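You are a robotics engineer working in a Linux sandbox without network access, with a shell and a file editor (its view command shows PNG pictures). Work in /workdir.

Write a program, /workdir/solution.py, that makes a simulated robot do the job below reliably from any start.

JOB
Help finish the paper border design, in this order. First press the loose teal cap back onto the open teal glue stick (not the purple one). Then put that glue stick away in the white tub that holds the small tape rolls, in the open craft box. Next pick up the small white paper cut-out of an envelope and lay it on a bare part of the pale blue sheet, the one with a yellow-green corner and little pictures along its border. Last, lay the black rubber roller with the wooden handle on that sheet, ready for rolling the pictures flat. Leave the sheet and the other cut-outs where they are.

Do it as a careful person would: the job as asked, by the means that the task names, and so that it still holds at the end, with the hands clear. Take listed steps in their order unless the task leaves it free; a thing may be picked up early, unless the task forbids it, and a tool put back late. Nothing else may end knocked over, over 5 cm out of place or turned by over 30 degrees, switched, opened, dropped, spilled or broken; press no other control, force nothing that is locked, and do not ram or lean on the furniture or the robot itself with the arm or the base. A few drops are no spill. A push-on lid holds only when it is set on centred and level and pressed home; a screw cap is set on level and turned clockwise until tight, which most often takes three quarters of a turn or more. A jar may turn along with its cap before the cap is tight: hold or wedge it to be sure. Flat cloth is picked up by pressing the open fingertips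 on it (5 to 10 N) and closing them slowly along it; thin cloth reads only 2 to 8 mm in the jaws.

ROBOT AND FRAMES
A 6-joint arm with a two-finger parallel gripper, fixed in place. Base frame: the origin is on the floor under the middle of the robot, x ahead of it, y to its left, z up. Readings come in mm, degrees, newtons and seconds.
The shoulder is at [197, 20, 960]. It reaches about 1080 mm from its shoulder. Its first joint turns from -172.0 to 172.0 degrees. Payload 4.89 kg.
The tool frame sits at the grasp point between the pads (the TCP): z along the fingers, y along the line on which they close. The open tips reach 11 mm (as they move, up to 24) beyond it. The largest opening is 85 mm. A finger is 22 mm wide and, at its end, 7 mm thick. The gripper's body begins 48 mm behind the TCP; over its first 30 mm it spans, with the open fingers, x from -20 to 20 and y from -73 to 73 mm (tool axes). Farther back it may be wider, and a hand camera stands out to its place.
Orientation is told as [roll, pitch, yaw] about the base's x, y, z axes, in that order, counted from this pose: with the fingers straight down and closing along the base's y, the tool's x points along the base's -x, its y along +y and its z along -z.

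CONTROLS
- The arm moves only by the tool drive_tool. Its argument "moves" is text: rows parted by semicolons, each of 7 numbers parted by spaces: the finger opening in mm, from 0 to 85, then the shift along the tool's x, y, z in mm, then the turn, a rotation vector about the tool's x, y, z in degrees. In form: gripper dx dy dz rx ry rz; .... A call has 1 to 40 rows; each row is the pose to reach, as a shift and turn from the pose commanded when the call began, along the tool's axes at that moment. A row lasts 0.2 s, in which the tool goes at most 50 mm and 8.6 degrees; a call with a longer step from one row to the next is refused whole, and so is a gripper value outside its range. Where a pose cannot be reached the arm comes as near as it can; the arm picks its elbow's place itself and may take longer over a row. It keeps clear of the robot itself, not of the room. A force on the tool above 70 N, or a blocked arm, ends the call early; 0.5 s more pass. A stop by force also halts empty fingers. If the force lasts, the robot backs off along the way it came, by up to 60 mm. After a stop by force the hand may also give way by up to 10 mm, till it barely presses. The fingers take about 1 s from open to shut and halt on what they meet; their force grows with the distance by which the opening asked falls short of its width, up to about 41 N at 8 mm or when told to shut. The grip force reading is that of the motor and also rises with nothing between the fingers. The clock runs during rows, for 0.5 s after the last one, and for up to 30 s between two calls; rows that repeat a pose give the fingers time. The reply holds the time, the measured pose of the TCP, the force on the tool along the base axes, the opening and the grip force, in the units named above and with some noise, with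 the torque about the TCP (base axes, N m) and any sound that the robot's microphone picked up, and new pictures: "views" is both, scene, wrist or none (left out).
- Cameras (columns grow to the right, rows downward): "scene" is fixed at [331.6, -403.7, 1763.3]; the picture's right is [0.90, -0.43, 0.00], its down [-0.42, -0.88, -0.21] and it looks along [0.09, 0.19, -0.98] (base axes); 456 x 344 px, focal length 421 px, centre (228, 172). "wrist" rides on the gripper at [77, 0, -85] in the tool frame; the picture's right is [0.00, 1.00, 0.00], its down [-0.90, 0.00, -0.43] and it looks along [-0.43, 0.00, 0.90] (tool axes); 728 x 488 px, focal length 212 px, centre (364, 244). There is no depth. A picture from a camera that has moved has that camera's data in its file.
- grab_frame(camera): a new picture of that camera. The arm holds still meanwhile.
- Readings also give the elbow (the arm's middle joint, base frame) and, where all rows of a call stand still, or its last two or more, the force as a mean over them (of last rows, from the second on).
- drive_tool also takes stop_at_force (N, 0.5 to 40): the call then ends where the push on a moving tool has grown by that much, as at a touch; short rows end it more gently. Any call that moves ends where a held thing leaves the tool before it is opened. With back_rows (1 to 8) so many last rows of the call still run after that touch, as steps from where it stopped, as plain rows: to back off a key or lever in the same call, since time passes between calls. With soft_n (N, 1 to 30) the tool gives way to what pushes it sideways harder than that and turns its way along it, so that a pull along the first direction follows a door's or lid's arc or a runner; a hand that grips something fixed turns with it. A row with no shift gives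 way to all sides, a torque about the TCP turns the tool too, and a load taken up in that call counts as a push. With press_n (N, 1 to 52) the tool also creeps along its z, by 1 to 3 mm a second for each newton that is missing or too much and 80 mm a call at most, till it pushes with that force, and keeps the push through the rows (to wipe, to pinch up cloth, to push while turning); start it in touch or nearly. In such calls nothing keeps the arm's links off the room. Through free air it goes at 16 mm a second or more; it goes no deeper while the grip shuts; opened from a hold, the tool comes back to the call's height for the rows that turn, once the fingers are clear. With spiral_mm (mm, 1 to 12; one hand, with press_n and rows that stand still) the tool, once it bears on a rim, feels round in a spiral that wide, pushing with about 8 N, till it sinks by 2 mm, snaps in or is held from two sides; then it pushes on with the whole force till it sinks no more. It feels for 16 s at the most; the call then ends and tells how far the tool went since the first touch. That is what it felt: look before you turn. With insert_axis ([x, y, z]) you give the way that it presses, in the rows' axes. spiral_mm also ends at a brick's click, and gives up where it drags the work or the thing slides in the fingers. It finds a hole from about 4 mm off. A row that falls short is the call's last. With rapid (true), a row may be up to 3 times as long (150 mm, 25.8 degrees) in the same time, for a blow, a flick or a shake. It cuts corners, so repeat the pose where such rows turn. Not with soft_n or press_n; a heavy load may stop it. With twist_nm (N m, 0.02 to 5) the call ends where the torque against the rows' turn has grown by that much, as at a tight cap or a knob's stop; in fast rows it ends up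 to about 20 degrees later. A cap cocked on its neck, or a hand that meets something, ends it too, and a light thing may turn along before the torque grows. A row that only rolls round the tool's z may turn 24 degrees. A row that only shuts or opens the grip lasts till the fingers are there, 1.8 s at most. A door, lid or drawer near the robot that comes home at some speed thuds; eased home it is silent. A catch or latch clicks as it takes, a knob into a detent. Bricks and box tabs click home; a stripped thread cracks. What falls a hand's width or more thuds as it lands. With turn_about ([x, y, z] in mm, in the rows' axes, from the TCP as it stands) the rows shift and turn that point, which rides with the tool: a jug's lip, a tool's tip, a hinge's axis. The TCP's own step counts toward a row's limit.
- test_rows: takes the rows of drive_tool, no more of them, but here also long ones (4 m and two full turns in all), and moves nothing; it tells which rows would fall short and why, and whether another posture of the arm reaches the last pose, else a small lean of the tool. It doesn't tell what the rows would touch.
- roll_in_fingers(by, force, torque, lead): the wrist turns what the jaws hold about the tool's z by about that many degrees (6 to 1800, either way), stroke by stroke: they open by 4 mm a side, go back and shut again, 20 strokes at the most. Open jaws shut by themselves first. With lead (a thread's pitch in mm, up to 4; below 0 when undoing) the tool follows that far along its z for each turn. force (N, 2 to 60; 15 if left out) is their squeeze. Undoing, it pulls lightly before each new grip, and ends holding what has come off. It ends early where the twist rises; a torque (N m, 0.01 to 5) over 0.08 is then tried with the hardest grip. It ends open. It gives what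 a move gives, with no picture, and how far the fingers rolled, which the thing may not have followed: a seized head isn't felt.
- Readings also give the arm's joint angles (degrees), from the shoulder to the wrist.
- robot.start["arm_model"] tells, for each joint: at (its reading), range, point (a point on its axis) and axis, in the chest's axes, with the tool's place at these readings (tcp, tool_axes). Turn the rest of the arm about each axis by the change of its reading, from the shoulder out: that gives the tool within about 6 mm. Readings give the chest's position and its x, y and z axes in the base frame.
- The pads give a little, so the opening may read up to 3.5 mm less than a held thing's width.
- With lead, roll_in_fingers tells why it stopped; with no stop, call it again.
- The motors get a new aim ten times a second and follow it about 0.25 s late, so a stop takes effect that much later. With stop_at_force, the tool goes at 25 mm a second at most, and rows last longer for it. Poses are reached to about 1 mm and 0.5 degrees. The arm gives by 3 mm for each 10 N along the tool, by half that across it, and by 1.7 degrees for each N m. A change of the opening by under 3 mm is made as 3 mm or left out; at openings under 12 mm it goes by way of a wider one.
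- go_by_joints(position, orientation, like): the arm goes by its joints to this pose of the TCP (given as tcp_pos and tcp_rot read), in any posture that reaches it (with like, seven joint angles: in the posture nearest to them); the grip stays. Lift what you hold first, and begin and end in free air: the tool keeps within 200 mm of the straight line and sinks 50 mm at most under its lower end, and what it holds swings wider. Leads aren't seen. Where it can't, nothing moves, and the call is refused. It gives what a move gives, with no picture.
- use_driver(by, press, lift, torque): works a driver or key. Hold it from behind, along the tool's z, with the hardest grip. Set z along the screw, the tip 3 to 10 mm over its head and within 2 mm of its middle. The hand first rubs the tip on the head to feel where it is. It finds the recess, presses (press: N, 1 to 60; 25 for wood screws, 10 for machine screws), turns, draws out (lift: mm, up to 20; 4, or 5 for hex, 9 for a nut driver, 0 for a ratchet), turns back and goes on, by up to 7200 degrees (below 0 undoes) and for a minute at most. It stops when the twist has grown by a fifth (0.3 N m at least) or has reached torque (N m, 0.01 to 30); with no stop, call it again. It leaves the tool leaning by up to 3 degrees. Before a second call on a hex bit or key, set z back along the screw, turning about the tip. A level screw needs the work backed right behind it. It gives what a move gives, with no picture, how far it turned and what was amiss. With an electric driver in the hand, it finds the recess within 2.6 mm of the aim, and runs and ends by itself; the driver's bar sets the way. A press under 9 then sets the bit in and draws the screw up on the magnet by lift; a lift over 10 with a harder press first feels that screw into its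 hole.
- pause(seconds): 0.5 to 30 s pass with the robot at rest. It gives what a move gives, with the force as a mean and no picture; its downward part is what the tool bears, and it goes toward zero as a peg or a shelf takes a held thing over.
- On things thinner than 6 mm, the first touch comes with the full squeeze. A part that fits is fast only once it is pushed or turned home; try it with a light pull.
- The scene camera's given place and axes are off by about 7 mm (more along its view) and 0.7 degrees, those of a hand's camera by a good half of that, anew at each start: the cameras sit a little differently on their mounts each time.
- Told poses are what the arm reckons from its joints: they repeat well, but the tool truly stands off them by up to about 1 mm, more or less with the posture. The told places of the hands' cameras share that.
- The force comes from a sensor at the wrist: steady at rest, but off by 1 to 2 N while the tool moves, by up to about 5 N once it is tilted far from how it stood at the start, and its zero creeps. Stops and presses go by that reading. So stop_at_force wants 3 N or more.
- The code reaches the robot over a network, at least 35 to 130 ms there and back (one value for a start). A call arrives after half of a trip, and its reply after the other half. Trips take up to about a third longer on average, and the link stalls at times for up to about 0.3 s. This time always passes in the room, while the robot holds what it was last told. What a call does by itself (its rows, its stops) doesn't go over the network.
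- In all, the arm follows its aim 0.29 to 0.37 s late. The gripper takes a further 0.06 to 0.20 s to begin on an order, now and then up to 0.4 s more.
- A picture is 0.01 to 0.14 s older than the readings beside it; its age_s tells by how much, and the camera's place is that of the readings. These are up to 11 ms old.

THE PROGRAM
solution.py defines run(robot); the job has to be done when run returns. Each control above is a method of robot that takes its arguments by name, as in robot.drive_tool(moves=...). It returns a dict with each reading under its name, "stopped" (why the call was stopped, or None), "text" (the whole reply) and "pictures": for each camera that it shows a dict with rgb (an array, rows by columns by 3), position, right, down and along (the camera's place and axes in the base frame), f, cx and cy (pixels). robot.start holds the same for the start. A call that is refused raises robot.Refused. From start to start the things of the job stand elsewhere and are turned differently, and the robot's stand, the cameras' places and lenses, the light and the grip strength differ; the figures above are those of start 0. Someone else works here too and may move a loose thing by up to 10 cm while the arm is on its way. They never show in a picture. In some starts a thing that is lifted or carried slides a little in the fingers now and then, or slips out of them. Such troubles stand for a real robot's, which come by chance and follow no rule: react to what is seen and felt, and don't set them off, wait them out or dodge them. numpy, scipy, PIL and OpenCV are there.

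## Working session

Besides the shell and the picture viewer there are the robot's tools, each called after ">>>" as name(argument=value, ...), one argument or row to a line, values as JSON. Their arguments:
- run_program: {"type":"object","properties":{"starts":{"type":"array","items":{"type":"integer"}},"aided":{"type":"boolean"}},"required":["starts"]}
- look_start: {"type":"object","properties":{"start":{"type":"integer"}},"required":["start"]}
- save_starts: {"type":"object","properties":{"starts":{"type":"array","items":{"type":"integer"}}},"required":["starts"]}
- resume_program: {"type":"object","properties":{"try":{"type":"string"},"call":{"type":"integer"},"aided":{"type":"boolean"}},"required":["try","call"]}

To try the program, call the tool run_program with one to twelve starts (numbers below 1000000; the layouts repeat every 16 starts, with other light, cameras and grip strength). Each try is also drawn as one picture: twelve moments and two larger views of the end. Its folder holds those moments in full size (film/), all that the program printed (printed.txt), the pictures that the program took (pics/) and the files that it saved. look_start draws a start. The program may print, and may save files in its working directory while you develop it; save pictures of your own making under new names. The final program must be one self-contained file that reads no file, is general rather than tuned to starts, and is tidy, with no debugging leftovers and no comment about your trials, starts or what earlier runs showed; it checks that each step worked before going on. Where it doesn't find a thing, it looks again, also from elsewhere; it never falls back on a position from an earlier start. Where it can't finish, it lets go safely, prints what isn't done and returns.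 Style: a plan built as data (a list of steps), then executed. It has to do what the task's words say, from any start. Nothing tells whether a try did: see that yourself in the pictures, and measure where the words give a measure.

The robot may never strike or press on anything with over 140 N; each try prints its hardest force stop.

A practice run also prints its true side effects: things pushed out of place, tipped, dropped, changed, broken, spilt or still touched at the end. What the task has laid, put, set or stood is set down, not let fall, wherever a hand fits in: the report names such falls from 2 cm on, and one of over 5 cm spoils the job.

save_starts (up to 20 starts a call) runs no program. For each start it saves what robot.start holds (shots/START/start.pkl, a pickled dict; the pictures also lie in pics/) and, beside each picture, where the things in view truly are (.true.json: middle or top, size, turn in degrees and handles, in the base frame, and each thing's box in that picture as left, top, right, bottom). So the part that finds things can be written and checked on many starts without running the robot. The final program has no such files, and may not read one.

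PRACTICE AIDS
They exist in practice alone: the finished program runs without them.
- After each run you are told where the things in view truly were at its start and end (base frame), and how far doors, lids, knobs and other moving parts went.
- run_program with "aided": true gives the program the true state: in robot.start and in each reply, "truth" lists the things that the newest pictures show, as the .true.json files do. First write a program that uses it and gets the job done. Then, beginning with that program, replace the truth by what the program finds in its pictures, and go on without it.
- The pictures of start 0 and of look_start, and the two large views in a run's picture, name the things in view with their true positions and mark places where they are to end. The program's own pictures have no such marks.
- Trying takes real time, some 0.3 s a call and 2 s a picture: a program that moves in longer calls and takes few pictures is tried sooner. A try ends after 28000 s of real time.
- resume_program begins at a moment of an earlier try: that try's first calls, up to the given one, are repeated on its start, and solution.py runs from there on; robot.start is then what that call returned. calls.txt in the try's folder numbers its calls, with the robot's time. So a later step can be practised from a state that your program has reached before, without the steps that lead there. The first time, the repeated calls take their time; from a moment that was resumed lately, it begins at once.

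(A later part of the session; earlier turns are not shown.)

>>> run_program(
  starts=[9,10,11,12,13,14],
)

```text
start 9: the program ran to its end; ended at 1277 s after 391 calls; force stops 0; side effects: none; picture: runs/035_start9/film.png
truly, at the start (base frame, mm): glue stick middle [435.0, -405.0, 796.0], turned -90.0 degrees; tape tub middle [433.0, -147.0, 777.0], turned -86.0 degrees; envelope cut-out middle [665.0, -354.0, 750.0], its own corners [[652.0, -327.0, 750.0], [645.0, -378.0, 751.0], [678.0, -383.0, 751.0], [685.0, -331.0, 750.0]], 100% lying open; border sheet middle [513.0, 56.0, 750.0], its own corners [[396.0, 188.0, 750.0], [414.0, -91.0, 750.0], [630.0, -76.0, 750.0], [612.0, 202.0, 750.0]], 100% lying open; rubber roller middle [507.0, -764.0, 762.0], turned 142.0 degrees; glue stick cap middle [412.0, -455.0, 832.0], turned -90.0 degrees; glue stick middle [412.0, -455.0, 796.0], turned -90.0 degrees; glue stick paste middle [435.0, -405.0, 797.0], slid to -0.0 (shut 0.0, open 48.0); glue stick wheel middle [412.0, -455.0, 756.0], turned to -0.0 degrees (shut 0.0, open 2880.0); glue stick wheel middle [435.0, -405.0, 756.0], turned to -0.0 degrees (shut 0.0, open 2880.0); roller drum middle [455.0, -723.0, 766.0], turned to 2.9 degrees (shut 0.0, open 360.0)
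truly, at the end (base frame, mm): glue stick middle [427.0, -158.0, 785.0], turned -172.0 degrees; tape tub middle [430.0, -160.0, 777.0], turned -81.0 degrees; envelope cut-out middle [552.0, 76.0, 751.0], its own corners [[524.0, 88.0, 752.0], [553.0, 45.0, 752.0], [582.0, 64.0, 752.0], [552.0, 107.0, 752.0]], 100% lying open; border sheet middle [513.0, 56.0, 750.0], its own corners [[396.0, 188.0, 750.0], [414.0, -91.0, 750.0], [630.0, -76.0, 750.0], [612.0, 202.0, 750.0]], 100% lying open; rubber roller middle [499.0, 60.0, 763.0], turned 110.0 degrees; paint marker cap middle [664.0, -15.0, 864.0], turned -56.0 degrees; whiteboard marker cap middle [680.0, -9.0, 871.0], turned -152.0 degrees; permanent marker cap middle [680.0, -26.0, 877.0], turned -90.0 degrees; highlighter cap middle [664.0, -35.0, 848.0], turned 59.0 degrees; felt pen cap middle [708.0, 1.0, 886.0], turned 139.0 degrees; felt pen cap middle [719.0, -16.0, 894.0], turned 89.0 degrees; box latch middle [471.0, -72.0, 779.0], turned to 128.0 degrees (shut 0.0, open 128.0); roller drum middle [476.0, 123.0, 766.0], turned to 202.4 degrees (shut 0.0, open 360.0); felt pen cap middle [719.0, -35.0, 888.0], turned 39.0 degrees; whiteboard marker middle [680.0, -9.0, 818.0], turned -152.0 degrees; permanent marker middle [680.0, -26.0, 821.0], turned -90.0 degrees
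truly, parts that move: glue stick paste slides from 0 (shut) to 48 (open) mm: -0 at the start, -0 to -0 on the way, 0 at the end; glue stick wheel turns from 0 (shut) to 2880 (open) degrees: -0 at the start, -0 to -0 on the way, -0 at the end; glue stick wheel turns from 0 (shut) to 2880 (open) degrees: -0 at the start, -0 to -0 on the way, 0 at the end; roller drum turns from 0 (shut) to 360 (open) degrees: 2.9 at the start, 2.9 to 203.1 on the way, 202.4 at the end; glue stick wheel turns from 0 (shut) to 2880 (open) degrees: -0 at the start, -0 to -0 on the way, -0 at the end; box lid turns from 0 (shut) to 188 (open) degrees: 188 at the start, 188 to 188 on the way, 188 at the end; binder clip jaw turns from 0 (shut) to 35 (open) degrees: -0 at the start, -0 to -0 on the way, -0 at the end; binder clip jaw turns from 0 (shut) to 35 (open) degrees: -0 at the start, -0 to -0 on the way, -0 at the end
Done: look over the table.
DROP cap ['follow', 'carry', 'see_neck', 'set_cap_on'] [ 534. -372.  813.] call 23
Trouble: a move ended early: the held thing left the tool.
Trouble: the cap is not in the fingers.
Trouble: the fingers met something beside the cap.
Trouble: the fingers met something beside the cap.
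Trouble: the fingers met something beside the cap.
Trouble: the fingers met something beside the cap.
DROP cap ['follow', 'tip_over', 'find_upright', 'take_cap'] [ 733. -364.  799.] call 100
Trouble: a move ended early: the held thing left the tool.
Trouble: the cap is not in the fingers.
Done: press the cap onto the teal glue stick.
DROP glue stick ['follow', 'take_aslant', 'take_stick', 'attempt'] [ 460. -375.  863.] call 175
Trouble: a move ended early: the held thing left the tool.
Trouble: the glue stick is not in the fingers.
Done: put the glue stick in the tape tub.
Done: lay the envelope on the sheet.
DROP roller ['follow', 'carry', 'lay_roller', 'attempt'] [ 627. -561.  806.] call 225
Trouble: a move ended early: the held thing left the tool.
Trouble: the roller is not in the fingers.
DROP roller ['follow', 'carry', 'lay_roller', 'attempt'] [ 741. -230.  808.] call 236
Trouble: a move ended early: the held thing left the tool.
Trouble: the roller is not in the fingers.
Trouble: the roller does not lie on the sheet.
Trouble: the roller is nowhere to be seen.
Trouble: the roller is nowhere to be seen.
Trouble: the roller is nowhere to be seen.
Trouble: the roller is nowhere to be seen.
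Trouble: the roller is nowhere to be seen.
Trouble: the roller is nowhere to be seen.
Trouble: the roller is nowhere to be seen.
Not done: lay the roller on the sheet.

start 10: the program ran to its end; ended at 382 s after 118 calls; force stops 0; side effects: none; picture: runs/035_start10/film.png
truly, at the start (base frame, mm): glue stick middle [485.0, -455.0, 796.0], turned -90.0 degrees; tape tub middle [483.0, -197.0, 777.0], turned -86.0 degrees; envelope cut-out middle [715.0, -404.0, 750.0], its own corners [[702.0, -377.0, 750.0], [695.0, -428.0, 751.0], [728.0, -433.0, 751.0], [735.0, -381.0, 750.0]], 100% lying open; border sheet middle [563.0, 6.0, 750.0], its own corners [[446.0, 138.0, 750.0], [464.0, -141.0, 750.0], [680.0, -126.0, 750.0], [662.0, 152.0, 750.0]], 100% lying open; rubber roller middle [583.0, -805.0, 762.0], turned -4.0 degrees; glue stick cap middle [462.0, -505.0, 832.0], turned -90.0 degrees; paper tape roll middle [475.0, -207.0, 765.0], turned -90.0 degrees; glue stick paste middle [485.0, -455.0, 797.0], slid to -0.0 (shut 0.0, open 48.0); box lid middle [548.0, -328.0, 769.0], turned to 188.0 degrees (shut 0.0, open 188.0); paper tape roll middle [491.0, -159.0, 765.0], turned -90.0 degrees; button tub middle [551.0, -193.0, 777.0], turned -86.0 degrees; compartment box middle [538.0, -193.0, 770.0], turned -86.0 degrees; glue stick middle [462.0, -505.0, 796.0], turned -90.0 degrees; eraser middle [562.0, -215.0, 763.0], turned -82.0 degrees; glue stick wheel middle [485.0, -455.0, 756.0], turned to -0.0 degrees (shut 0.0, open 2880.0); box latch middle [533.0, -113.0, 779.0], turned to 128.0 degrees (shut 0.0, open 128.0)
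truly, at the end (base frame, mm): glue stick middle [482.0, -195.0, 785.0], turned 3.0 degrees; tape tub middle [483.0, -197.0, 777.0], turned -86.0 degrees; envelope cut-out middle [590.0, 53.0, 751.0], its own corners [[568.0, 74.0, 750.0], [581.0, 24.0, 752.0], [614.0, 32.0, 752.0], [601.0, 83.0, 750.0]], 100% lying open; border sheet middle [563.0, 6.0, 750.0], its own corners [[446.0, 138.0, 750.0], [465.0, -141.0, 750.0], [680.0, -126.0, 750.0], [661.0, 152.0, 750.0]], 100% lying open; rubber roller middle [531.0, 20.0, 763.0], turned -80.0 degrees; tulip vase cut-out middle [460.0, 76.0, 751.0], its own corners [[452.0, 97.0, 751.0], [454.0, 57.0, 750.0], [471.0, 60.0, 752.0], [465.0, 98.0, 750.0]], 100% lying open; laptop cut-out middle [473.0, 128.0, 751.0], its own corners [[449.0, 138.0, 750.0], [449.0, 113.0, 751.0], [505.0, 128.0, 750.0], [501.0, 142.0, 750.0]], 100% lying open; desk cut-out middle [555.0, 140.0, 751.0], its own corners [[519.0, 142.0, 750.0], [526.0, 134.0, 751.0], [580.0, 137.0, 751.0], [589.0, 147.0, 750.0]], 100% lying open; jacket cut-out middle [465.0, 25.0, 751.0], its own corners [[455.0, 43.0, 751.0], [459.0, 9.0, 750.0], [477.0, 20.0, 750.0], [480.0, 39.0, 752.0]], 100% lying open; roller drum middle [543.0, -46.0, 766.0], turned to 113.1 degrees (shut 0.0, open 360.0); book cut-out middle [464.0, -14.0, 751.0], its own corners [[456.0, -7.0, 751.0], [463.0, -25.0, 750.0], [473.0, -17.0, 750.0], [467.0, -1.0, 751.0]], 100% lying open; backpack cut-out middle [627.0, 137.0, 751.0], its own corners [[596.0, 148.0, 750.0], [616.0, 121.0, 751.0], [651.0, 125.0, 751.0], [655.0, 152.0, 751.0]], 100% lying open; paint marker cap middle [714.0, -65.0, 864.0], turned -56.0 degrees; coffee cup cut-out middle [472.0, -56.0, 751.0], its own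 corners [[461.0, -50.0, 751.0], [466.0, -64.0, 751.0], [479.0, -65.0, 751.0], [481.0, -51.0, 751.0]], 100% lying open; whiteboard marker cap middle [730.0, -59.0, 871.0], turned -152.0 degrees; permanent marker cap middle [730.0, -76.0, 877.0], turned -90.0 degrees
truly, parts that move: glue stick paste slides from 0 (shut) to 48 (open) mm: -0 at the start, -0 to -0 on the way, 0 at the end; box lid turns from 0 (shut) to 188 (open) degrees: 188 at the start, 188 to 188 on the way, 188 at the end; glue stick wheel turns from 0 (shut) to 2880 (open) degrees: -0 at the start, -0 to 0.1 on the way, -0 at the end; box latch turns from 0 (shut) to 128 (open) degrees: 128 at the start, 128 to 128 on the way, 128 at the end; roller drum turns from 0 (shut) to 360 (open) degrees: 2.9 at the start, 2.4 to 113.1 on the way, 113.1 at the end; glue stick wheel turns from 0 (shut) to 2880 (open) degrees: -0 at the start, -0 to -0 on the way, -0 at the end; glue stick wheel turns from 0 (shut) to 2880 (open) degrees: -0 at the start, -0 to 0.1 on the way, 0.1 at the end; binder clip jaw turns from 0 (shut) to 35 (open) degrees: -0 at the start, -0 to -0 on the way, -0 at the end
Done: look over the table.
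Done: press the cap onto the teal glue stick.
Done: put the glue stick in the tape tub.
Done: lay the envelope on the sheet.
DROP roller ['follow', 'carry', 'lay_roller', 'attempt'] [ 642. -718.  812.] call 85
Trouble: a move ended early: the held thing left the tool.
Trouble: the roller is not in the fingers.
DROP roller ['follow', 'carry', 'lay_roller', 'attempt'] [ 775. -557.  812.] call 98
Trouble: a move ended early: the held thing left the tool.
Trouble: the roller is not in the fingers.
Trouble: the fingers met something beside the handle.
Done: lay the roller on the sheet.

start 11: the program ran to its end; ended at 606 s after 197 calls; force stops 0; side effects: none; picture: runs/035_start11/film.png
truly, at the start (base frame, mm): glue stick middle [485.0, -405.0, 796.0], turned -90.0 degrees; tape tub middle [483.0, -147.0, 777.0], turned -86.0 degrees; envelope cut-out middle [715.0, -354.0, 750.0], its own corners [[702.0, -327.0, 750.0], [695.0, -378.0, 751.0], [728.0, -383.0, 751.0], [735.0, -331.0, 750.0]], 100% lying open; border sheet middle [563.0, 56.0, 750.0], its own corners [[446.0, 188.0, 750.0], [464.0, -91.0, 750.0], [680.0, -76.0, 750.0], [662.0, 202.0, 750.0]], 100% lying open; rubber roller middle [624.0, -712.0, 762.0], turned -29.0 degrees; glue stick cap middle [462.0, -455.0, 832.0], turned -90.0 degrees; glue stick paste middle [485.0, -405.0, 797.0], slid to -0.0 (shut 0.0, open 48.0); glue stick middle [462.0, -455.0, 796.0], turned -90.0 degrees; glue stick wheel middle [485.0, -405.0, 756.0], turned to -0.0 degrees (shut 0.0, open 2880.0); box lid middle [548.0, -278.0, 769.0], turned to 188.0 degrees (shut 0.0, open 188.0); glue stick wheel middle [462.0, -455.0, 756.0], turned to -0.0 degrees (shut 0.0, open 2880.0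); paper tape roll middle [475.0, -157.0, 765.0], turned -90.0 degrees; cap cut-out middle [591.0, -456.0, 750.0], its own corners [[582.0, -439.0, 750.0], [584.0, -479.0, 751.0], [604.0, -452.0, 750.0], [598.0, -441.0, 750.0]], 100% lying open; eraser middle [562.0, -165.0, 763.0], turned -82.0 degrees; button tub middle [551.0, -143.0, 777.0], turned -86.0 degrees; compartment box middle [538.0, -143.0, 770.0], turned -86.0 degrees
truly, at the end (base frame, mm): glue stick middle [483.0, -147.0, 785.0], turned -172.0 degrees; tape tub middle [484.0, -143.0, 777.0], turned -86.0 degrees; envelope cut-out middle [593.0, 97.0, 751.0], its own corners [[617.0, 78.0, 750.0], [601.0, 127.0, 752.0], [568.0, 117.0, 752.0], [585.0, 67.0, 750.0]], 100% lying open; border sheet middle [562.0, 56.0, 750.0], its own corners [[448.0, 190.0, 750.0], [461.0, -88.0, 750.0], [676.0, -78.0, 750.0], [663.0, 200.0, 750.0]], 100% lying open; rubber roller middle [528.0, 78.0, 763.0], turned -80.0 degrees; tulip vase cut-out middle [460.0, 129.0, 751.0], its own corners [[452.0, 151.0, 751.0], [453.0, 110.0, 750.0], [471.0, 112.0, 752.0], [466.0, 151.0, 750.0]], 100% lying open; laptop cut-out middle [474.0, 181.0, 751.0], its own corners [[450.0, 191.0, 750.0], [450.0, 166.0, 751.0], [506.0, 180.0, 750.0], [502.0, 194.0, 750.0]], 100% lying open; desk cut-out middle [556.0, 191.0, 751.0], its own corners [[520.0, 194.0, 750.0], [527.0, 186.0, 751.0], [581.0, 188.0, 751.0], [590.0, 197.0, 750.0]], 100% lying open; jacket cut-out middle [464.0, 78.0, 751.0], its own corners [[454.0, 96.0, 751.0], [458.0, 61.0, 750.0], [476.0, 73.0, 750.0], [479.0, 91.0, 752.0]], 100% lying open; roller drum middle [539.0, 12.0, 766.0], turned to 104.1 degrees (shut 0.0, open 360.0); book cut-out middle [462.0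, 39.0, 751.0], its own corners [[455.0, 46.0, 751.0], [461.0, 28.0, 750.0], [471.0, 36.0, 750.0], [466.0, 52.0, 751.0]], 100% lying open; backpack cut-out middle [629.0, 187.0, 751.0], its own corners [[598.0, 198.0, 750.0], [617.0, 171.0, 751.0], [652.0, 175.0, 751.0], [657.0, 202.0, 751.0]], 100% lying open; coffee cup cut-out middle [470.0, -4.0, 751.0], its own corners [[459.0, 3.0, 751.0], [464.0, -11.0, 751.0], [477.0, -13.0, 751.0], [479.0, 2.0, 751.0]], 100% lying open; paint marker cap middle [714.0, -15.0, 864.0], turned -56.0 degrees; whiteboard marker cap middle [730.0, -9.0, 871.0], turned -152.0 degrees; box latch middle [534.0, -60.0, 779.0], turned to 128.0 degrees (shut 0.0, open 128.0)
truly, parts that move: glue stick paste slides from 0 (shut) to 48 (open) mm: -0 at the start, -0 to -0 on the way, 0 at the end; glue stick wheel turns from 0 (shut) to 2880 (open) degrees: -0 at the start, -0 to -0 on the way, 0 at the end; box lid turns from 0 (shut) to 188 (open) degrees: 188 at the start, 188 to 188 on the way, 188 at the end; glue stick wheel turns from 0 (shut) to 2880 (open) degrees: -0 at the start, -0 to -0 on the way, -0 at the end; roller drum turns from 0 (shut) to 360 (open) degrees: 2.9 at the start, 2.9 to 104.3 on the way, 104.1 at the end; glue stick wheel turns from 0 (shut) to 2880 (open) degrees: -0 at the start, -0 to -0 on the way, -0 at the end; binder clip jaw turns from 0 (shut) to 35 (open) degrees: -0 at the start, -0 to -0 on the way, -0 at the end; binder clip jaw turns from 0 (shut) to 35 (open) degrees: -0 at the start, -0 to -0 on the way, -0 at the end
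Done: look over the table.
DROP cap ['follow', 'carry', 'see_neck', 'set_cap_on'] [ 790. -356.  812.] call 23
Trouble: a move ended early: the held thing left the tool.
Trouble: the cap is not in the fingers.
Trouble: a move ended early: stopped in row 12: the held thing left the tool; the commanded pose is now the measured one.
Trouble: the cap is not in the fingers.
DROP cap ['follow', 'carry', 'set_down', 'bring_to_open'] [ 662. -526.  814.] call 47
Trouble: a move ended early: the held thing left the tool.
Trouble: the cap is not in the fingers.
Done: press the cap onto the teal glue stick.
DROP glue stick ['follow', 'take_aslant', 'take_stick', 'attempt'] [ 518. -350.  859.] call 107
Trouble: a move ended early: the held thing left the tool.
Trouble: the glue stick is not in the fingers.
DROP glue stick ['follow', 'carry', 'put_in_tub', 'attempt'] [ 501. -205.  844.] call 119
Trouble: a move ended early: the held thing left the tool.
Trouble: the glue stick is not in the fingers.
Done: put the glue stick in the tape tub.
Done: lay the envelope on the sheet.
DROP roller ['follow', 'carry', 'lay_roller', 'attempt'] [872.  43. 808.] call 170
Trouble: a move ended early: the held thing left the tool.
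Trouble: the roller is not in the fingers.
DROP roller ['follow', 'carry', 'lay_roller', 'attempt'] [529.  72. 808.] call 182
Trouble: a move ended early: the held thing left the tool.
Trouble: the roller is not in the fingers.
Done: lay the roller on the sheet.

start 12: the program ran to its end; ended at 414 s after 136 calls; force stops 0; side effects: none; picture: runs/035_start12/film.png
truly, at the start (base frame, mm): glue stick middle [435.0, -405.0, 796.0], turned -90.0 degrees; tape tub middle [433.0, -147.0, 777.0], turned -86.0 degrees; envelope cut-out middle [665.0, -354.0, 750.0], its own corners [[652.0, -327.0, 750.0], [645.0, -378.0, 751.0], [678.0, -383.0, 751.0], [685.0, -331.0, 750.0]], 100% lying open; border sheet middle [513.0, 56.0, 750.0], its own corners [[396.0, 188.0, 750.0], [414.0, -91.0, 750.0], [630.0, -76.0, 750.0], [612.0, 202.0, 750.0]], 100% lying open; rubber roller middle [447.0, -705.0, 762.0], turned 32.0 degrees; glue stick cap middle [412.0, -455.0, 832.0], turned -90.0 degrees; glue stick middle [412.0, -455.0, 796.0], turned -90.0 degrees; glue stick paste middle [435.0, -405.0, 797.0], slid to -0.0 (shut 0.0, open 48.0)
truly, at the end (base frame, mm): glue stick middle [430.0, -147.0, 785.0], turned 4.0 degrees; tape tub middle [433.0, -147.0, 777.0], turned -86.0 degrees; envelope cut-out middle [543.0, 100.0, 751.0], its own corners [[567.0, 80.0, 750.0], [551.0, 130.0, 752.0], [519.0, 120.0, 752.0], [535.0, 70.0, 750.0]], 100% lying open; border sheet middle [513.0, 56.0, 750.0], its own corners [[396.0, 188.0, 750.0], [415.0, -91.0, 750.0], [630.0, -76.0, 750.0], [611.0, 202.0, 750.0]], 100% lying open; rubber roller middle [479.0, 75.0, 763.0], turned -79.0 degrees; tulip vase cut-out middle [410.0, 126.0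, 751.0], its own corners [[402.0, 147.0, 751.0], [404.0, 107.0, 750.0], [421.0, 110.0, 752.0], [415.0, 148.0, 750.0]], 100% lying open; laptop cut-out middle [423.0, 178.0, 751.0], its own corners [[399.0, 188.0, 750.0], [399.0, 163.0, 751.0], [455.0, 178.0, 750.0], [451.0, 192.0, 750.0]], 100% lying open; desk cut-out middle [505.0, 190.0, 751.0], its own corners [[469.0, 193.0, 750.0], [476.0, 184.0, 751.0], [530.0, 188.0, 751.0], [539.0, 197.0, 750.0]], 100% lying open; jacket cut-out middle [415.0, 75.0, 751.0], its own corners [[405.0, 93.0, 751.0], [409.0, 59.0, 750.0], [427.0, 70.0, 750.0], [430.0, 89.0, 752.0]], 100% lying open; roller drum middle [492.0, 9.0, 766.0], turned to 171.9 degrees (shut 0.0, open 360.0); book cut-out middle [414.0, 36.0, 751.0], its own corners [[406.0, 43.0, 751.0], [413.0, 25.0, 750.0], [423.0, 33.0, 750.0], [417.0, 49.0, 751.0]], 100% lying open; backpack cut-out middle [578.0, 187.0, 751.0], its own corners [[546.0, 198.0, 750.0], [566.0, 171.0, 751.0], [601.0, 175.0, 751.0], [606.0, 202.0, 751.0]], 100% lying open; paint marker cap middle [664.0, -15.0, 864.0], turned -56.0 degrees; coffee cup cut-out middle [422.0, -7.0, 751.0], its own corners [[411.0, 0.0, 751.0], [416.0, -14.0, 751.0], [429.0, -15.0, 751.0], [431.0, -1.0, 751.0]], 100% lying open; whiteboard marker cap middle [680.0, -9.0, 871.0], turned -152.0 degrees; box latch middle [483.0, -63.0, 779.0], turned to 128.0 degrees (shut 0.0, open 128.0)
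truly, parts that move: glue stick paste slides from 0 (shut) to 48 (open) mm: -0 at the start, -0 to -0 on the way, 0 at the end; roller drum turns from 0 (shut) to 360 (open) degrees: 2.9 at the start, 2.6 to 171.9 on the way, 171.9 at the end; glue stick wheel turns from 0 (shut) to 2880 (open) degrees: -0 at the start, -0 to -0 on the way, -0 at the end; box lid turns from 0 (shut) to 188 (open) degrees: 188 at the start, 188 to 188 on the way, 188 at the end; binder clip jaw turns from 0 (shut) to 35 (open) degrees: -0 at the start, -0 to -0 on the way, -0 at the end; glue stick wheel turns from 0 (shut) to 2880 (open) degrees: -0 at the start, -0 to -0 on the way, -0 at the end; glue stick wheel turns from 0 (shut) to 2880 (open) degrees: -0 at the start, -0 to -0 on the way, 0 at the end; box latch turns from 0 (shut) to 128 (open) degrees: 128 at the start, 128 to 128 on the way, 128 at the end
Done: look over the table.
Trouble: the cap has slid in the fingers.
Done: press the cap onto the teal glue stick.
DROP glue stick ['follow', 'take_aslant', 'take_stick', 'attempt'] [ 476. -357.  859.] call 60
Trouble: a move ended early: the held thing left the tool.
Trouble: the glue stick is not in the fingers.
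Done: put the glue stick in the tape tub.
Done: lay the envelope on the sheet.
DROP roller ['follow', 'carry', 'lay_roller', 'attempt'] [ 577. -538.  808.] call 110
Trouble: a move ended early: the held thing left the tool.
Trouble: the roller is not in the fingers.
DROP roller ['follow', 'carry', 'lay_roller', 'attempt'] [730. 108. 808.] call 120
Trouble: a move ended early: the held thing left the tool.
Trouble: the roller is not in the fingers.
Done: lay the roller on the sheet.

start 13: the program ran to its end; ended at 375 s after 124 calls; force stops 0; side effects: none; picture: runs/035_start13/film.png
truly, at the start (base frame, mm): glue stick middle [535.0, -355.0, 796.0], turned -90.0 degrees; tape tub middle [533.0, -97.0, 777.0], turned -86.0 degrees; envelope cut-out middle [765.0, -304.0, 750.0], its own corners [[752.0, -277.0, 750.0], [745.0, -328.0, 751.0], [778.0, -333.0, 751.0], [785.0, -281.0, 750.0]], 100% lying open; border sheet middle [613.0, 106.0, 750.0], its own corners [[496.0, 238.0, 750.0], [514.0, -41.0, 750.0], [730.0, -26.0, 750.0], [712.0, 252.0, 750.0]], 100% lying open; rubber roller middle [583.0, -497.0, 762.0], turned -2.0 degrees; glue stick cap middle [512.0, -405.0, 832.0], turned -90.0 degrees; glue stick paste middle [535.0, -355.0, 797.0], slid to -0.0 (shut 0.0, open 48.0); glue stick middle [512.0, -405.0, 796.0], turned -90.0 degrees; paper tape roll middle [525.0, -107.0, 765.0], turned -90.0 degrees; glue stick wheel middle [535.0, -355.0, 756.0], turned to -0.0 degrees (shut 0.0, open 2880.0); box lid middle [598.0, -228.0, 769.0], turned to 188.0 degrees (shut 0.0, open 188.0); glue stick wheel middle [512.0, -405.0, 756.0], turned to -0.0 degrees (shut 0.0, open 2880.0); paper tape roll middle [541.0,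 -59.0, 765.0], turned -90.0 degrees; compartment box middle [588.0, -93.0, 770.0], turned -86.0 degrees; button tub middle [601.0, -93.0, 777.0], turned -86.0 degrees; eraser middle [612.0, -115.0, 763.0], turned -82.0 degrees
truly, at the end (base frame, mm): glue stick middle [534.0, -95.0, 785.0], turned 4.0 degrees; tape tub middle [534.0, -98.0, 777.0], turned -86.0 degrees; envelope cut-out middle [641.0, 159.0, 751.0], its own corners [[667.0, 142.0, 750.0], [646.0, 190.0, 752.0], [614.0, 177.0, 752.0], [636.0, 129.0, 750.0]], 100% lying open; border sheet middle [613.0, 107.0, 750.0], its own corners [[495.0, 238.0, 750.0], [515.0, -40.0, 750.0], [731.0, -25.0, 750.0], [711.0, 254.0, 750.0]], 100% lying open; rubber roller middle [580.0, 127.0, 763.0], turned -79.0 degrees; tulip vase cut-out middle [510.0, 177.0, 751.0], its own corners [[502.0, 199.0, 751.0], [504.0, 158.0, 750.0], [521.0, 161.0, 752.0], [515.0, 199.0, 750.0]], 100% lying open; laptop cut-out middle [522.0, 229.0, 751.0], its own corners [[498.0, 239.0, 750.0], [499.0, 214.0, 751.0], [554.0, 229.0, 750.0], [550.0, 243.0, 750.0]], 100% lying open; desk cut-out middle [604.0, 242.0, 751.0], its own corners [[568.0, 244.0, 750.0], [575.0, 236.0, 751.0], [629.0, 239.0, 751.0], [638.0, 249.0, 750.0]], 100% lying open; jacket cut-out middle [515.0, 126.0, 751.0], its own corners [[504.0, 144.0, 751.0], [509.0, 109.0, 750.0], [526.0, 121.0, 750.0], [529.0, 140.0, 752.0]], 100% lying open; roller drum middle [592.0, 61.0, 766.0], turned to 90.1 degrees (shut 0.0, open 360.0); book cut-out middle [514.0, 87.0, 751.0], its own corners [[506.0, 94.0, 751.0], [513.0, 76.0, 750.0], [523.0, 84.0, 750.0], [517.0, 100.0, 751.0]], 100% lying open; backpack cut-out middle [676.0, 239.0, 751.0], its own corners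 [[645.0, 250.0, 750.0], [665.0, 223.0, 751.0], [700.0, 227.0, 751.0], [704.0, 254.0, 751.0]], 100% lying open; paint marker cap middle [764.0, 35.0, 864.0], turned -56.0 degrees; coffee cup cut-out middle [522.0, 44.0, 751.0], its own corners [[511.0, 51.0, 751.0], [516.0, 37.0, 751.0], [529.0, 36.0, 751.0], [531.0, 50.0, 751.0]], 100% lying open; whiteboard marker cap middle [780.0, 41.0, 871.0], turned -152.0 degrees; box latch middle [583.0, -14.0, 779.0], turned to 128.0 degrees (shut 0.0, open 128.0)
truly, parts that move: glue stick paste slides from 0 (shut) to 48 (open) mm: -0 at the start, -0 to -0 on the way, 0 at the end; glue stick wheel turns from 0 (shut) to 2880 (open) degrees: -0 at the start, -0 to -0 on the way, 0 at the end; box lid turns from 0 (shut) to 188 (open) degrees: 188 at the start, 188 to 188 on the way, 188 at the end; glue stick wheel turns from 0 (shut) to 2880 (open) degrees: -0 at the start, -0 to -0 on the way, -0 at the end; roller drum turns from 0 (shut) to 360 (open) degrees: 2.9 at the start, 2.9 to 90.1 on the way, 90.1 at the end; glue stick wheel turns from 0 (shut) to 2880 (open) degrees: -0 at the start, -0 to -0 on the way, -0 at the end; binder clip jaw turns from 0 (shut) to 35 (open) degrees: -0 at the start, -0 to -0 on the way, -0 at the end; box latch turns from 0 (shut) to 128 (open) degrees: 128 at the start, 128 to 128 on the way, 128 at the end
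Done: look over the table.
Done: press the cap onto the teal glue stick.
DROP glue stick ['follow', 'take_aslant', 'take_stick', 'attempt'] [ 563. -315.  866.] call 45
Trouble: a move ended early: the held thing left the tool.
Trouble: the glue stick is not in the fingers.
DROP glue stick ['follow', 'carry', 'put_in_tub', 'attempt'] [ 572. -442.  847.] call 58
Trouble: a move ended early: the held thing left the tool.
Trouble: the glue stick is not in the fingers.
Done: put the glue stick in the tape tub.
Done: lay the envelope on the sheet.
DROP roller ['follow', 'carry', 'lay_roller', 'attempt'] [634. 126. 807.] call 109
Trouble: a move ended early: the held thing left the tool.
Trouble: the roller is not in the fingers.
Done: lay the roller on the sheet.

start 14: the program ran to its end; ended at 663 s after 225 calls; force stops 0; side effects: none; picture: runs/035_start14/film.png
truly, at the start (base frame, mm): glue stick middle [435.0, -405.0, 796.0], turned -90.0 degrees; tape tub middle [433.0, -147.0, 777.0], turned -86.0 degrees; envelope cut-out middle [665.0, -354.0, 750.0], its own corners [[652.0, -327.0, 750.0], [645.0, -378.0, 751.0], [678.0, -383.0, 751.0], [685.0, -331.0, 750.0]], 100% lying open; border sheet middle [513.0, 56.0, 750.0], its own corners [[396.0, 188.0, 750.0], [414.0, -91.0, 750.0], [630.0, -76.0, 750.0], [612.0, 202.0, 750.0]], 100% lying open; rubber roller middle [469.0, -796.0, 762.0], turned 157.0 degrees; glue stick cap middle [412.0, -455.0, 832.0], turned -90.0 degrees; glue stick paste middle [435.0, -405.0, 797.0], slid to -0.0 (shut 0.0, open 48.0); box lid middle [498.0, -278.0, 769.0], turned to 188.0 degrees (shut 0.0, open 188.0); glue stick middle [412.0, -455.0, 796.0], turned -90.0 degrees; shoe cut-out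 middle [585.0, -421.0, 750.0], its own corners [[570.0, -408.0, 750.0], [587.0, -445.0, 751.0], [597.0, -411.0, 750.0], [589.0, -399.0, 750.0]], 100% lying open; cap cut-out middle [541.0, -456.0, 750.0], its own corners [[532.0, -439.0, 750.0], [534.0, -479.0, 751.0], [554.0, -452.0, 750.0], [548.0, -441.0, 750.0]], 100% lying open; eraser middle [512.0, -165.0, 763.0], turned -82.0 degrees; button tub middle [501.0, -143.0, 777.0], turned -86.0 degrees; clock cut-out middle [599.0, -477.0, 750.0], its own corners [[588.0, -460.0, 750.0], [581.0, -481.0, 751.0], [609.0, -492.0, 751.0], [615.0, -467.0, 750.0]], 100% lying open; paper tape roll middle [425.0, -157.0, 765.0], turned -90.0 degrees; compartment box middle [488.0, -143.0, 770.0], turned -86.0 degrees
truly, at the end (base frame, mm): glue stick middle [430.0, -146.0, 785.0], turned 4.0 degrees; tape tub middle [434.0, -147.0, 777.0], turned -86.0 degrees; envelope cut-out middle [538.0, 96.0, 751.0], its own corners [[561.0, 76.0, 750.0], [546.0, 126.0, 752.0], [514.0, 117.0, 752.0], [529.0, 67.0, 750.0]], 100% lying open; border sheet middle [513.0, 56.0, 750.0], its own corners [[396.0, 188.0, 750.0], [414.0, -91.0, 750.0], [630.0, -76.0, 750.0], [612.0, 202.0, 750.0]], 100% lying open; rubber roller middle [479.0, 63.0, 763.0], turned -80.0 degrees; tulip vase cut-out middle [411.0, 126.0, 751.0], its own corners [[402.0, 148.0, 751.0], [404.0, 107.0, 750.0], [421.0, 110.0, 752.0], [416.0, 148.0, 750.0]], 100% lying open; laptop cut-out middle [423.0, 178.0, 751.0], its own corners [[399.0, 188.0, 750.0], [399.0, 163.0, 751.0], [455.0, 178.0, 750.0], [451.0, 192.0, 750.0]], 100% lying open; desk cut-out middle [505.0, 191.0, 751.0], its own corners [[469.0, 193.0, 750.0], [476.0, 184.0, 751.0], [530.0,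 188.0, 751.0], [539.0, 197.0, 750.0]], 100% lying open; jacket cut-out middle [415.0, 76.0, 751.0], its own corners [[405.0, 93.0, 751.0], [409.0, 59.0, 750.0], [427.0, 70.0, 750.0], [430.0, 89.0, 752.0]], 100% lying open; roller drum middle [490.0, -3.0, 766.0], turned to 526.3 degrees (shut 0.0, open 360.0); book cut-out middle [414.0, 36.0, 751.0], its own corners [[406.0, 43.0, 751.0], [413.0, 25.0, 750.0], [423.0, 33.0, 750.0], [417.0, 49.0, 751.0]], 100% lying open; backpack cut-out middle [578.0, 187.0, 751.0], its own corners [[546.0, 198.0, 750.0], [566.0, 171.0, 751.0], [601.0, 175.0, 751.0], [605.0, 202.0, 751.0]], 100% lying open; paint marker cap middle [664.0, -15.0, 864.0], turned -56.0 degrees; coffee cup cut-out middle [422.0, -6.0, 751.0], its own corners [[411.0, 0.0, 751.0], [416.0, -14.0, 751.0], [429.0, -15.0, 751.0], [431.0, -1.0, 751.0]], 100% lying open; whiteboard marker cap middle [680.0, -9.0, 871.0], turned -152.0 degrees; box latch middle [483.0, -63.0, 779.0], turned to 128.0 degrees (shut 0.0, open 128.0)
truly, parts that move: glue stick paste slides from 0 (shut) to 48 (open) mm: -0 at the start, -0 to -0 on the way, 0 at the end; box lid turns from 0 (shut) to 188 (open) degrees: 188 at the start, 188 to 188 on the way, 188 at the end; roller drum turns from 0 (shut) to 360 (open) degrees: 2.9 at the start, 2.9 to 526.3 on the way, 526.3 at the end; glue stick wheel turns from 0 (shut) to 2880 (open) degrees: -0 at the start, -0 to -0 on the way, -0 at the end; glue stick wheel turns from 0 (shut) to 2880 (open) degrees: -0 at the start, -0 to -0 on the way, -0 at the end; glue stick wheel turns from 0 (shut) to 2880 (open) degrees: -0 at the start, -0 to -0 on the way, -0 at the end; box latch turns from 0 (shut) to 128 (open) degrees: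 128 at the start, 128 to 128 on the way, 128 at the end; binder clip jaw turns from 0 (shut) to 35 (open) degrees: -0 at the start, -0 to -0 on the way, -0 at the end
Done: look over the table.
DROP cap ['follow', 'carry', 'see_neck', 'set_cap_on'] [ 607. -372.  812.] call 23
Trouble: a move ended early: the held thing left the tool.
Trouble: the cap is not in the fingers.
Trouble: a move ended early: stopped in row 7: the held thing left the tool; the commanded pose is now the measured one.
Trouble: the cap is not in the fingers.
DROP cap ['follow', 'carry', 'see_neck', 'set_cap_on'] [ 470. -338.  848.] call 71
Trouble: a move ended early: the held thing left the tool.
Trouble: the cap is not in the fingers.
Trouble: a move ended early: stopped in row 8: the held thing left the tool; the commanded pose is now the measured one.
Trouble: the cap is not in the fingers.
Done: press the cap onto the teal glue stick.
Done: put the glue stick in the tape tub.
Done: lay the envelope on the sheet.
DROP roller ['follow', 'carry', 'lay_roller', 'attempt'] [ 535. -650.  807.] call 181
Trouble: a move ended early: the held thing left the tool.
Trouble: the roller is not in the fingers.
Trouble: the roller has been moved.
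DROP roller ['follow', 'carry', 'lay_roller', 'attempt'] [ 492. -728.  808.] call 199
Trouble: a move ended early: the held thing left the tool.
Trouble: the roller is not in the fingers.
Trouble: a move ended early: stopped in row 30: the held thing left the tool; the commanded pose is now the measured one.
Trouble: the roller is not in the fingers.
Done: lay the roller on the sheet.
```

```bash
cd /workdir && python3 lg.py 035_start9 | cut -c1-200 | sed -n 236,262p; grep -n "def find_drums" -A140 src/b_see.py | head -190
```

```text
235 680s [740.7, -230.4, 807.9] [0, 0, -104] F [-1, 1, 1] o 42.4 g 0     carry<lay_roller<DEV_RUN
236 681s [740.6, -230.8, 807.8] [0, 0, -104] F [-2, 1, 1] o 42.4 g 0     carry<lay_roller<DEV_RUN
237 682s [740.7, -230.8, 812.8] [0, 0, -104] F [0, 0, 0] o 42.4 g 0     carry<lay_roller<DEV_RUN
238 684s [740.8, -230.8, 812.9] [0, 0, -104] F [0, 0, 0] o 30.4 g 0     jaws<clear_hand<<genexpr><back_off
239 686s [740.7, -231.2, 983.8] [0, 0, -104] F [-1, 1, 1] o 30.4 g 0     clear_hand<<genexpr><back_off
240 690s [802.0, -373.1, 955.3] [0, 0, -27] F [0, 0, 1] o 85.2 g 0 P    look<close_look<locate<find_roller
241 695s [715.4, -401.7, 888.9] [0, 0, -109] F [0, 1, 1] o 85.2 g 0 P    look<close_look<locate<find_roller
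242 699s [725.6, -370.4, 822.0] [0, 0, -109] F [-1, 0, 1] o 38.4 g 0 P    take_roller<DEV_RUN
243 701s [726.0, -370.5, 777.1] [0, 0, -109] F [-1, 1, 1] o 38.4 g 0   {'stop_at_force': 4.0}  feel<take_roller<DEV_RUN
244 703s [726.0, -370.4, 777.2] [0, 0, -109] F [-2, 1, 1] o 20.8 g 32     jaws<take_roller<DEV_RUN
245 712s [568.0, 109.8, 806.7] [0, 0, 1] F [-1, 0, 0] o 20.8 g 32     carry<lay_roller<DEV_RUN
246 715s [495.7, 65.7, 807.1] [0, 0, -70] F [-1, 0, -1] o 20.8 g 33     carry<lay_roller<DEV_RUN
247 718s [495.7, 66.3, 777.4] [0, 0, -70] F [-1, 0, 3] o 20.8 g 34   {'stop_at_force': 16.0}  feel<lay_roller<DEV_RUN
248 720s [495.5, 66.3, 776.6] [0, 0, -70] F [-1, 1, 1] o 38.4 g 0     jaws<let_go<lay_roller<DEV_RUN
249 722s [495.6, 66.5, 821.7] [0, 0, -70] F [-1, 1, 0] o 38.4 g 0     let_go<lay_roller<DEV_RUN
250 724s [520.0, -1.2, 964.9] [0, 0, -70] F [0, 0, 1] o 85.2 g 0 P    look<check_roller
251 726s [520.2, -1.3, 984.2] [0, 0, -70] F [0, 0, 0] o 85.2 g 0     clear_hand<<genexpr><back_off
252 730s [554.5, 128.8, 954.0] [0, 0, 16] F [0, 0, 1] o 85.2 g 0 P    look<close_look<locate<find_roller
253 735s [506.7, 35.4, 889.5] [0, 0, -70] F [0, 0, 0] o 85.2 g 0 P    look<close_look<locate<find_roller
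254 744s [480.4, -794.2, 892.3] [0, -1, -70] F [0, 0, 1] o 85.2 g 0 P    look<close_look<locate<find_roller
255 748s [450.5, -593.8, 1013.4] [0, 0, -36] F [0, 0, 1] o 85.2 g 0 P    look<survey<locate<find_roller
256 751s [517.9, -705.8, 1015.0] [0, 0, -35] F [-2, 1, 0] o 85.2 g 0 P    look<survey<locate<find_roller
257 754s [742.6, -496.7, 1014.5] [0, 0, -22] F [0, 0, 1] o 85.2 g 0 P    look<survey<locate<find_roller
258 757s [496.8, -308.6, 1014.8] [0, 0, -22] F [0, 0, 0] o 85.2 g 0 P    look<survey<locate<find_roller
259 759s [529.9, -122.8, 1013.8] [0, 0, -10] F [-1, 1, 0] o 85.2 g 0 P    look<survey<locate<find_roller
260 763s [877.8, -219.1, 1014.5] [0, 0, -9] F [-1, 0, 1] o 85.2 g 0 P    look<survey<locate<find_roller
261 766s [902.7, 87.1, 1013.5] [0, 0, 4] F [-1, 0, 0] o 85.2 g 0 P    look<survey<locate<find_roller
303:def find_drums(views, grid, z, table):
304-    """Places and headings at which a patch of the drum's size is blacker than the band round it."""
305-    points = grid.points(z + DRUM_RADIUS)
306-    black = ranked(overlay(views, 'black', points), 0.4, 0.0) * table.holds(points, -4.0)
307-    offsets, angles, scores = Grid.around((0.0, 0.0), 48.0, grid.step).points(0.0), np.arange(0.0, 180.0, 10.0), []
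308-    for angle in angles:
309-        gap = np.maximum(np.abs(offsets @ heading(angle)) - DRUM_RADIUS,
310-                         np.abs(offsets @ heading(angle + 90)) - DRUM_LENGTH / 2)
311-        inner, band = gap < -2.0, (gap > 3.0) & (gap < 12.0)
312-        scores.append(cv2.filter2D(black, -1, np.float32(inner / inner.sum() - band / band.sum())))
313-    return [(points[cell], angles[np.argmax(scores, 0)[cell]])
314-            for cell in peaks(np.max(scores, 0), 45.0 / grid.step, 0.35, 4)]
315-
316-
317-def find_roller(views, grid, z, table):
318-    """A black drum with a wire frame and a wooden handle on one side, or None."""
319-    level = z + DRUM_RADIUS
320-    best, best_fit = None, 0.08
321-    for place, angle in find_drums(views, grid, z, table):
322-        near = sorted(showing(views, circle(place, DRUM_RADIUS), None),
323-                      key=lambda view: apart(view.position, place) / (view.position[2] - z))[:2]
324-
325-        def roller(values):
326-            return Roller(at_height(values, level), values[2])
327-
328-        def frame(values):
329-            """How much the shiny crossbar stands out, lighter or darker than its surroundings."""
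330-            across = np.outer(np.linspace(-30.0, 30.0, 15), heading(values[2] + 90))
331-            lines = roller(values).spine(CROSSBAR + np.array([-5.0, 0.0, 5.0]))[:, None] + across
332-            marks = []
333-            for view in near:
334-                before, wire, after = np.stack([view.sample(layer, lines) for layer in (view.blue, view.unred)], 1)
335-                marks.append(np.percentile(wire - np.maximum(before, after), 30, axis=1).max())
336-            return float(np.mean(marks))
337-
338-        def drum(values, reach):
339-            return contrast(near, 'unred', roller(values).drum_body(), reach)
340-
341-        def on_paper(values, reach):
342-            """How much the wooden handle stands out from a pale ground."""
343-            seen = showing(near, roller(values).spine(HANDLE_START + 25.0))
344-            return -float(np.clip(steps_across(seen, 'pallor', roller(values).handle_body(), reach), -0.5, 0.5).mean())
345-
346-        def whole(values, reach):
347-            handle, seen = roller(values).handle_body(), showing(near, roller(values).spine(HANDLE_START + 25.0))
348-            on_table = 2 * contrast(seen, 'coolness', handle, reach) + 0.5 * contrast(seen, 'blue', handle, reach)
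349-            return drum(values, reach) + max(frame(values) + on_table, 2 * on_paper(values, reach))
350-
351-        if not near:
352-            continue
353-        start = climb(drum, [*place[:2], angle], [3.0, 3.0, 6.0], (4.0, 2.0))
354-        for turn in (0.0, 180.0):
355-            starts = [start + [*heading(start[2])[:2] * shift, turn] for shift in range(-12, 13, 3)]
356-            values = climb(whole, max(starts, key=lambda values: whole(values, 2.5)), [2.0, 2.0, 4.0], (2.5, 1.5))
357-            core = rectangle(at_height(values, level), values[2], 12.0, 44.0, 5)
358-            mark = max(frame(values), on_paper(values, 2.5) - 0.1)
359-            fit = mark * max(drum(values, 2.5), 0.0) * mean_layer(near, 'dark', core[None]).mean() * 4
360-            if DEBUG: print('    rol',values.round(),round(frame(values),2),round(on_paper(values,2.5),2),round(drum(values,2.5),2),round(float(fit),3))
361-            if fit > best_fit:
362-                best, best_fit = roller(values), fit
363-    return best
364-
365-
366-def find_edge(view, point, normal):
367-    """A point and the outward heading of the table's edge near a guess of them; None if it is not seen."""
368-    along, across = np.arange(-70.0, 71.0, 4.0), np.arange(-16.0, 16.1, 0.5)
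369-    points = point + along[:, None, None] * heading(normal + 90) + across[:, None] * heading(normal)
370-    red, _, blue = (view.sample(channel, points) for channel in view.channels)
371-    drop = -np.gradient(blur(red - blue, 1.0), axis=1)
372-    clean = view.shows(points).all(1) & (drop.max(1) > 0.5 * np.median(drop.max(1)))
373-    along, offset = along[clean], across[drop.argmax(1)][clean]
374-    if len(along) < 12:
375-        return None
376-    line = least_squares(lambda v: v[0] + v[1] * along - offset, [np.median(offset), 0.0], loss='cauchy', f_scale=0.7)
377-    if np.median(np.abs(line.fun)) > 1.0:
378-        return None
379-    return Flat(point + line.x[0] * heading(normal), normal - np.degrees(np.arctan(line.x[1])))
380-
381-
382-def settle_rod(views, rod, ends_only=False):
383-    """The standing rod near a guess whose outline fits the pictures best."""
384-    def moved(values):
385-        return rod._replace(centre=at_height(values, rod.centre[2]))
386-
387-    return moved(climb(lambda values, reach: contrast(views, 'unred', moved(values).body(), reach, ends_only),
388-                       rod.centre[:2], [2.0, 2.0], (3.0, 1.2)))
389-
390-
391-def end_offsets(view, body):
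392-    """By how many pixels the two ends of a held thing lie lower in the picture than those of `body`."""
393-    pixels, normals = outline(view, body, 160)
394-    shifts = np.arange(-16.0, 16.1, 0.25)
395-    offsets = []
396-    for end in (normals[:, 1] < -0.75, normals[:, 1] > 0.75):
397-        places = pixels[end] + shifts[:, None, None] * [0.0, 1.0]
398-        inside, outside = (np.array([pick(channel, places + side * normals[end]) for channel in view.channels])
399-                           for side in (-1.2, 1.2))
400-        was_teal = (pick(view.coolness, places - 3.0 * normals[end]) > -0.02).mean(1)
401-        offsets.append(shifts[(np.linalg.norm(outside - inside, axis=0).mean(1) * was_teal).argmax()])
402-    return np.array(offsets)
403-
404-
405-# ---------------------------------------------------------------- the table
406-
407-def largest_part(mask):
408-    labels, count = ndimage.label(mask)
409-    return labels == 1 + np.argmax(ndimage.sum_labels(mask, labels, np.arange(1, max(count, 1) + 1)))
410-
411-
412-class Table(namedtuple('Table', 'edge depth sides')):
413-    """`edge` is a point of the edge that faces the robot, with its outward heading."""
414-
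415-    def beyond(self, points):
416-        """How far points lie outside that edge."""
417-        return (np.asarray(points) - self.edge.centre)[..., :2] @ heading(self.edge.angle)[:2]
418-
419-    def inside(self, points):
420-        """How far points lie from the nearest of the table's edges."""
421-        across, beyond = (points - self.edge.centre) @ heading(self.edge.angle + 90), self.beyond(points)
422-        return np.minimum.reduce([-beyond, beyond + self.depth, across - self.sides[0], self.sides[1] - across])
423-
424-    def holds(self, points, margin):
425-        return self.inside(points) > margin
426-
427-
428-def find_table(views, z):
429-    grid = Grid.under(views, 2.0)
430-    warm = ranked(overlay(views, 'warmth', grid.points(z)), 0.4, 0.0) > 0.62
431-    surface = largest_part(opened(warm, 7))
432-    places = grid.points(z)[surface & (cv2.erode(np.uint8(surface), disc(1), borderValue=0) == 0)]
433-    if len(places) < 200:
434-        raise Trouble('the table is not in view')
435-
436-    def straight(angle):
437-        level = places @ heading(angle)
438-        faces_robot = FIRST_AXIS @ heading(angle)[:2] > level.max() + 100.0
439-        return faces_robot * np.exp((level - level.max()) / 5.0).sum()
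440-
441-    angle = max(np.arange(0.0, 360.0, 0.25), key=straight)
442-    level, across = places @ heading(angle), places @ heading(angle + 90)
443-    return Table(Flat(at_height(level.max() * heading(angle), z), angle), np.ptp(level), (across.min(), across.max()))
```

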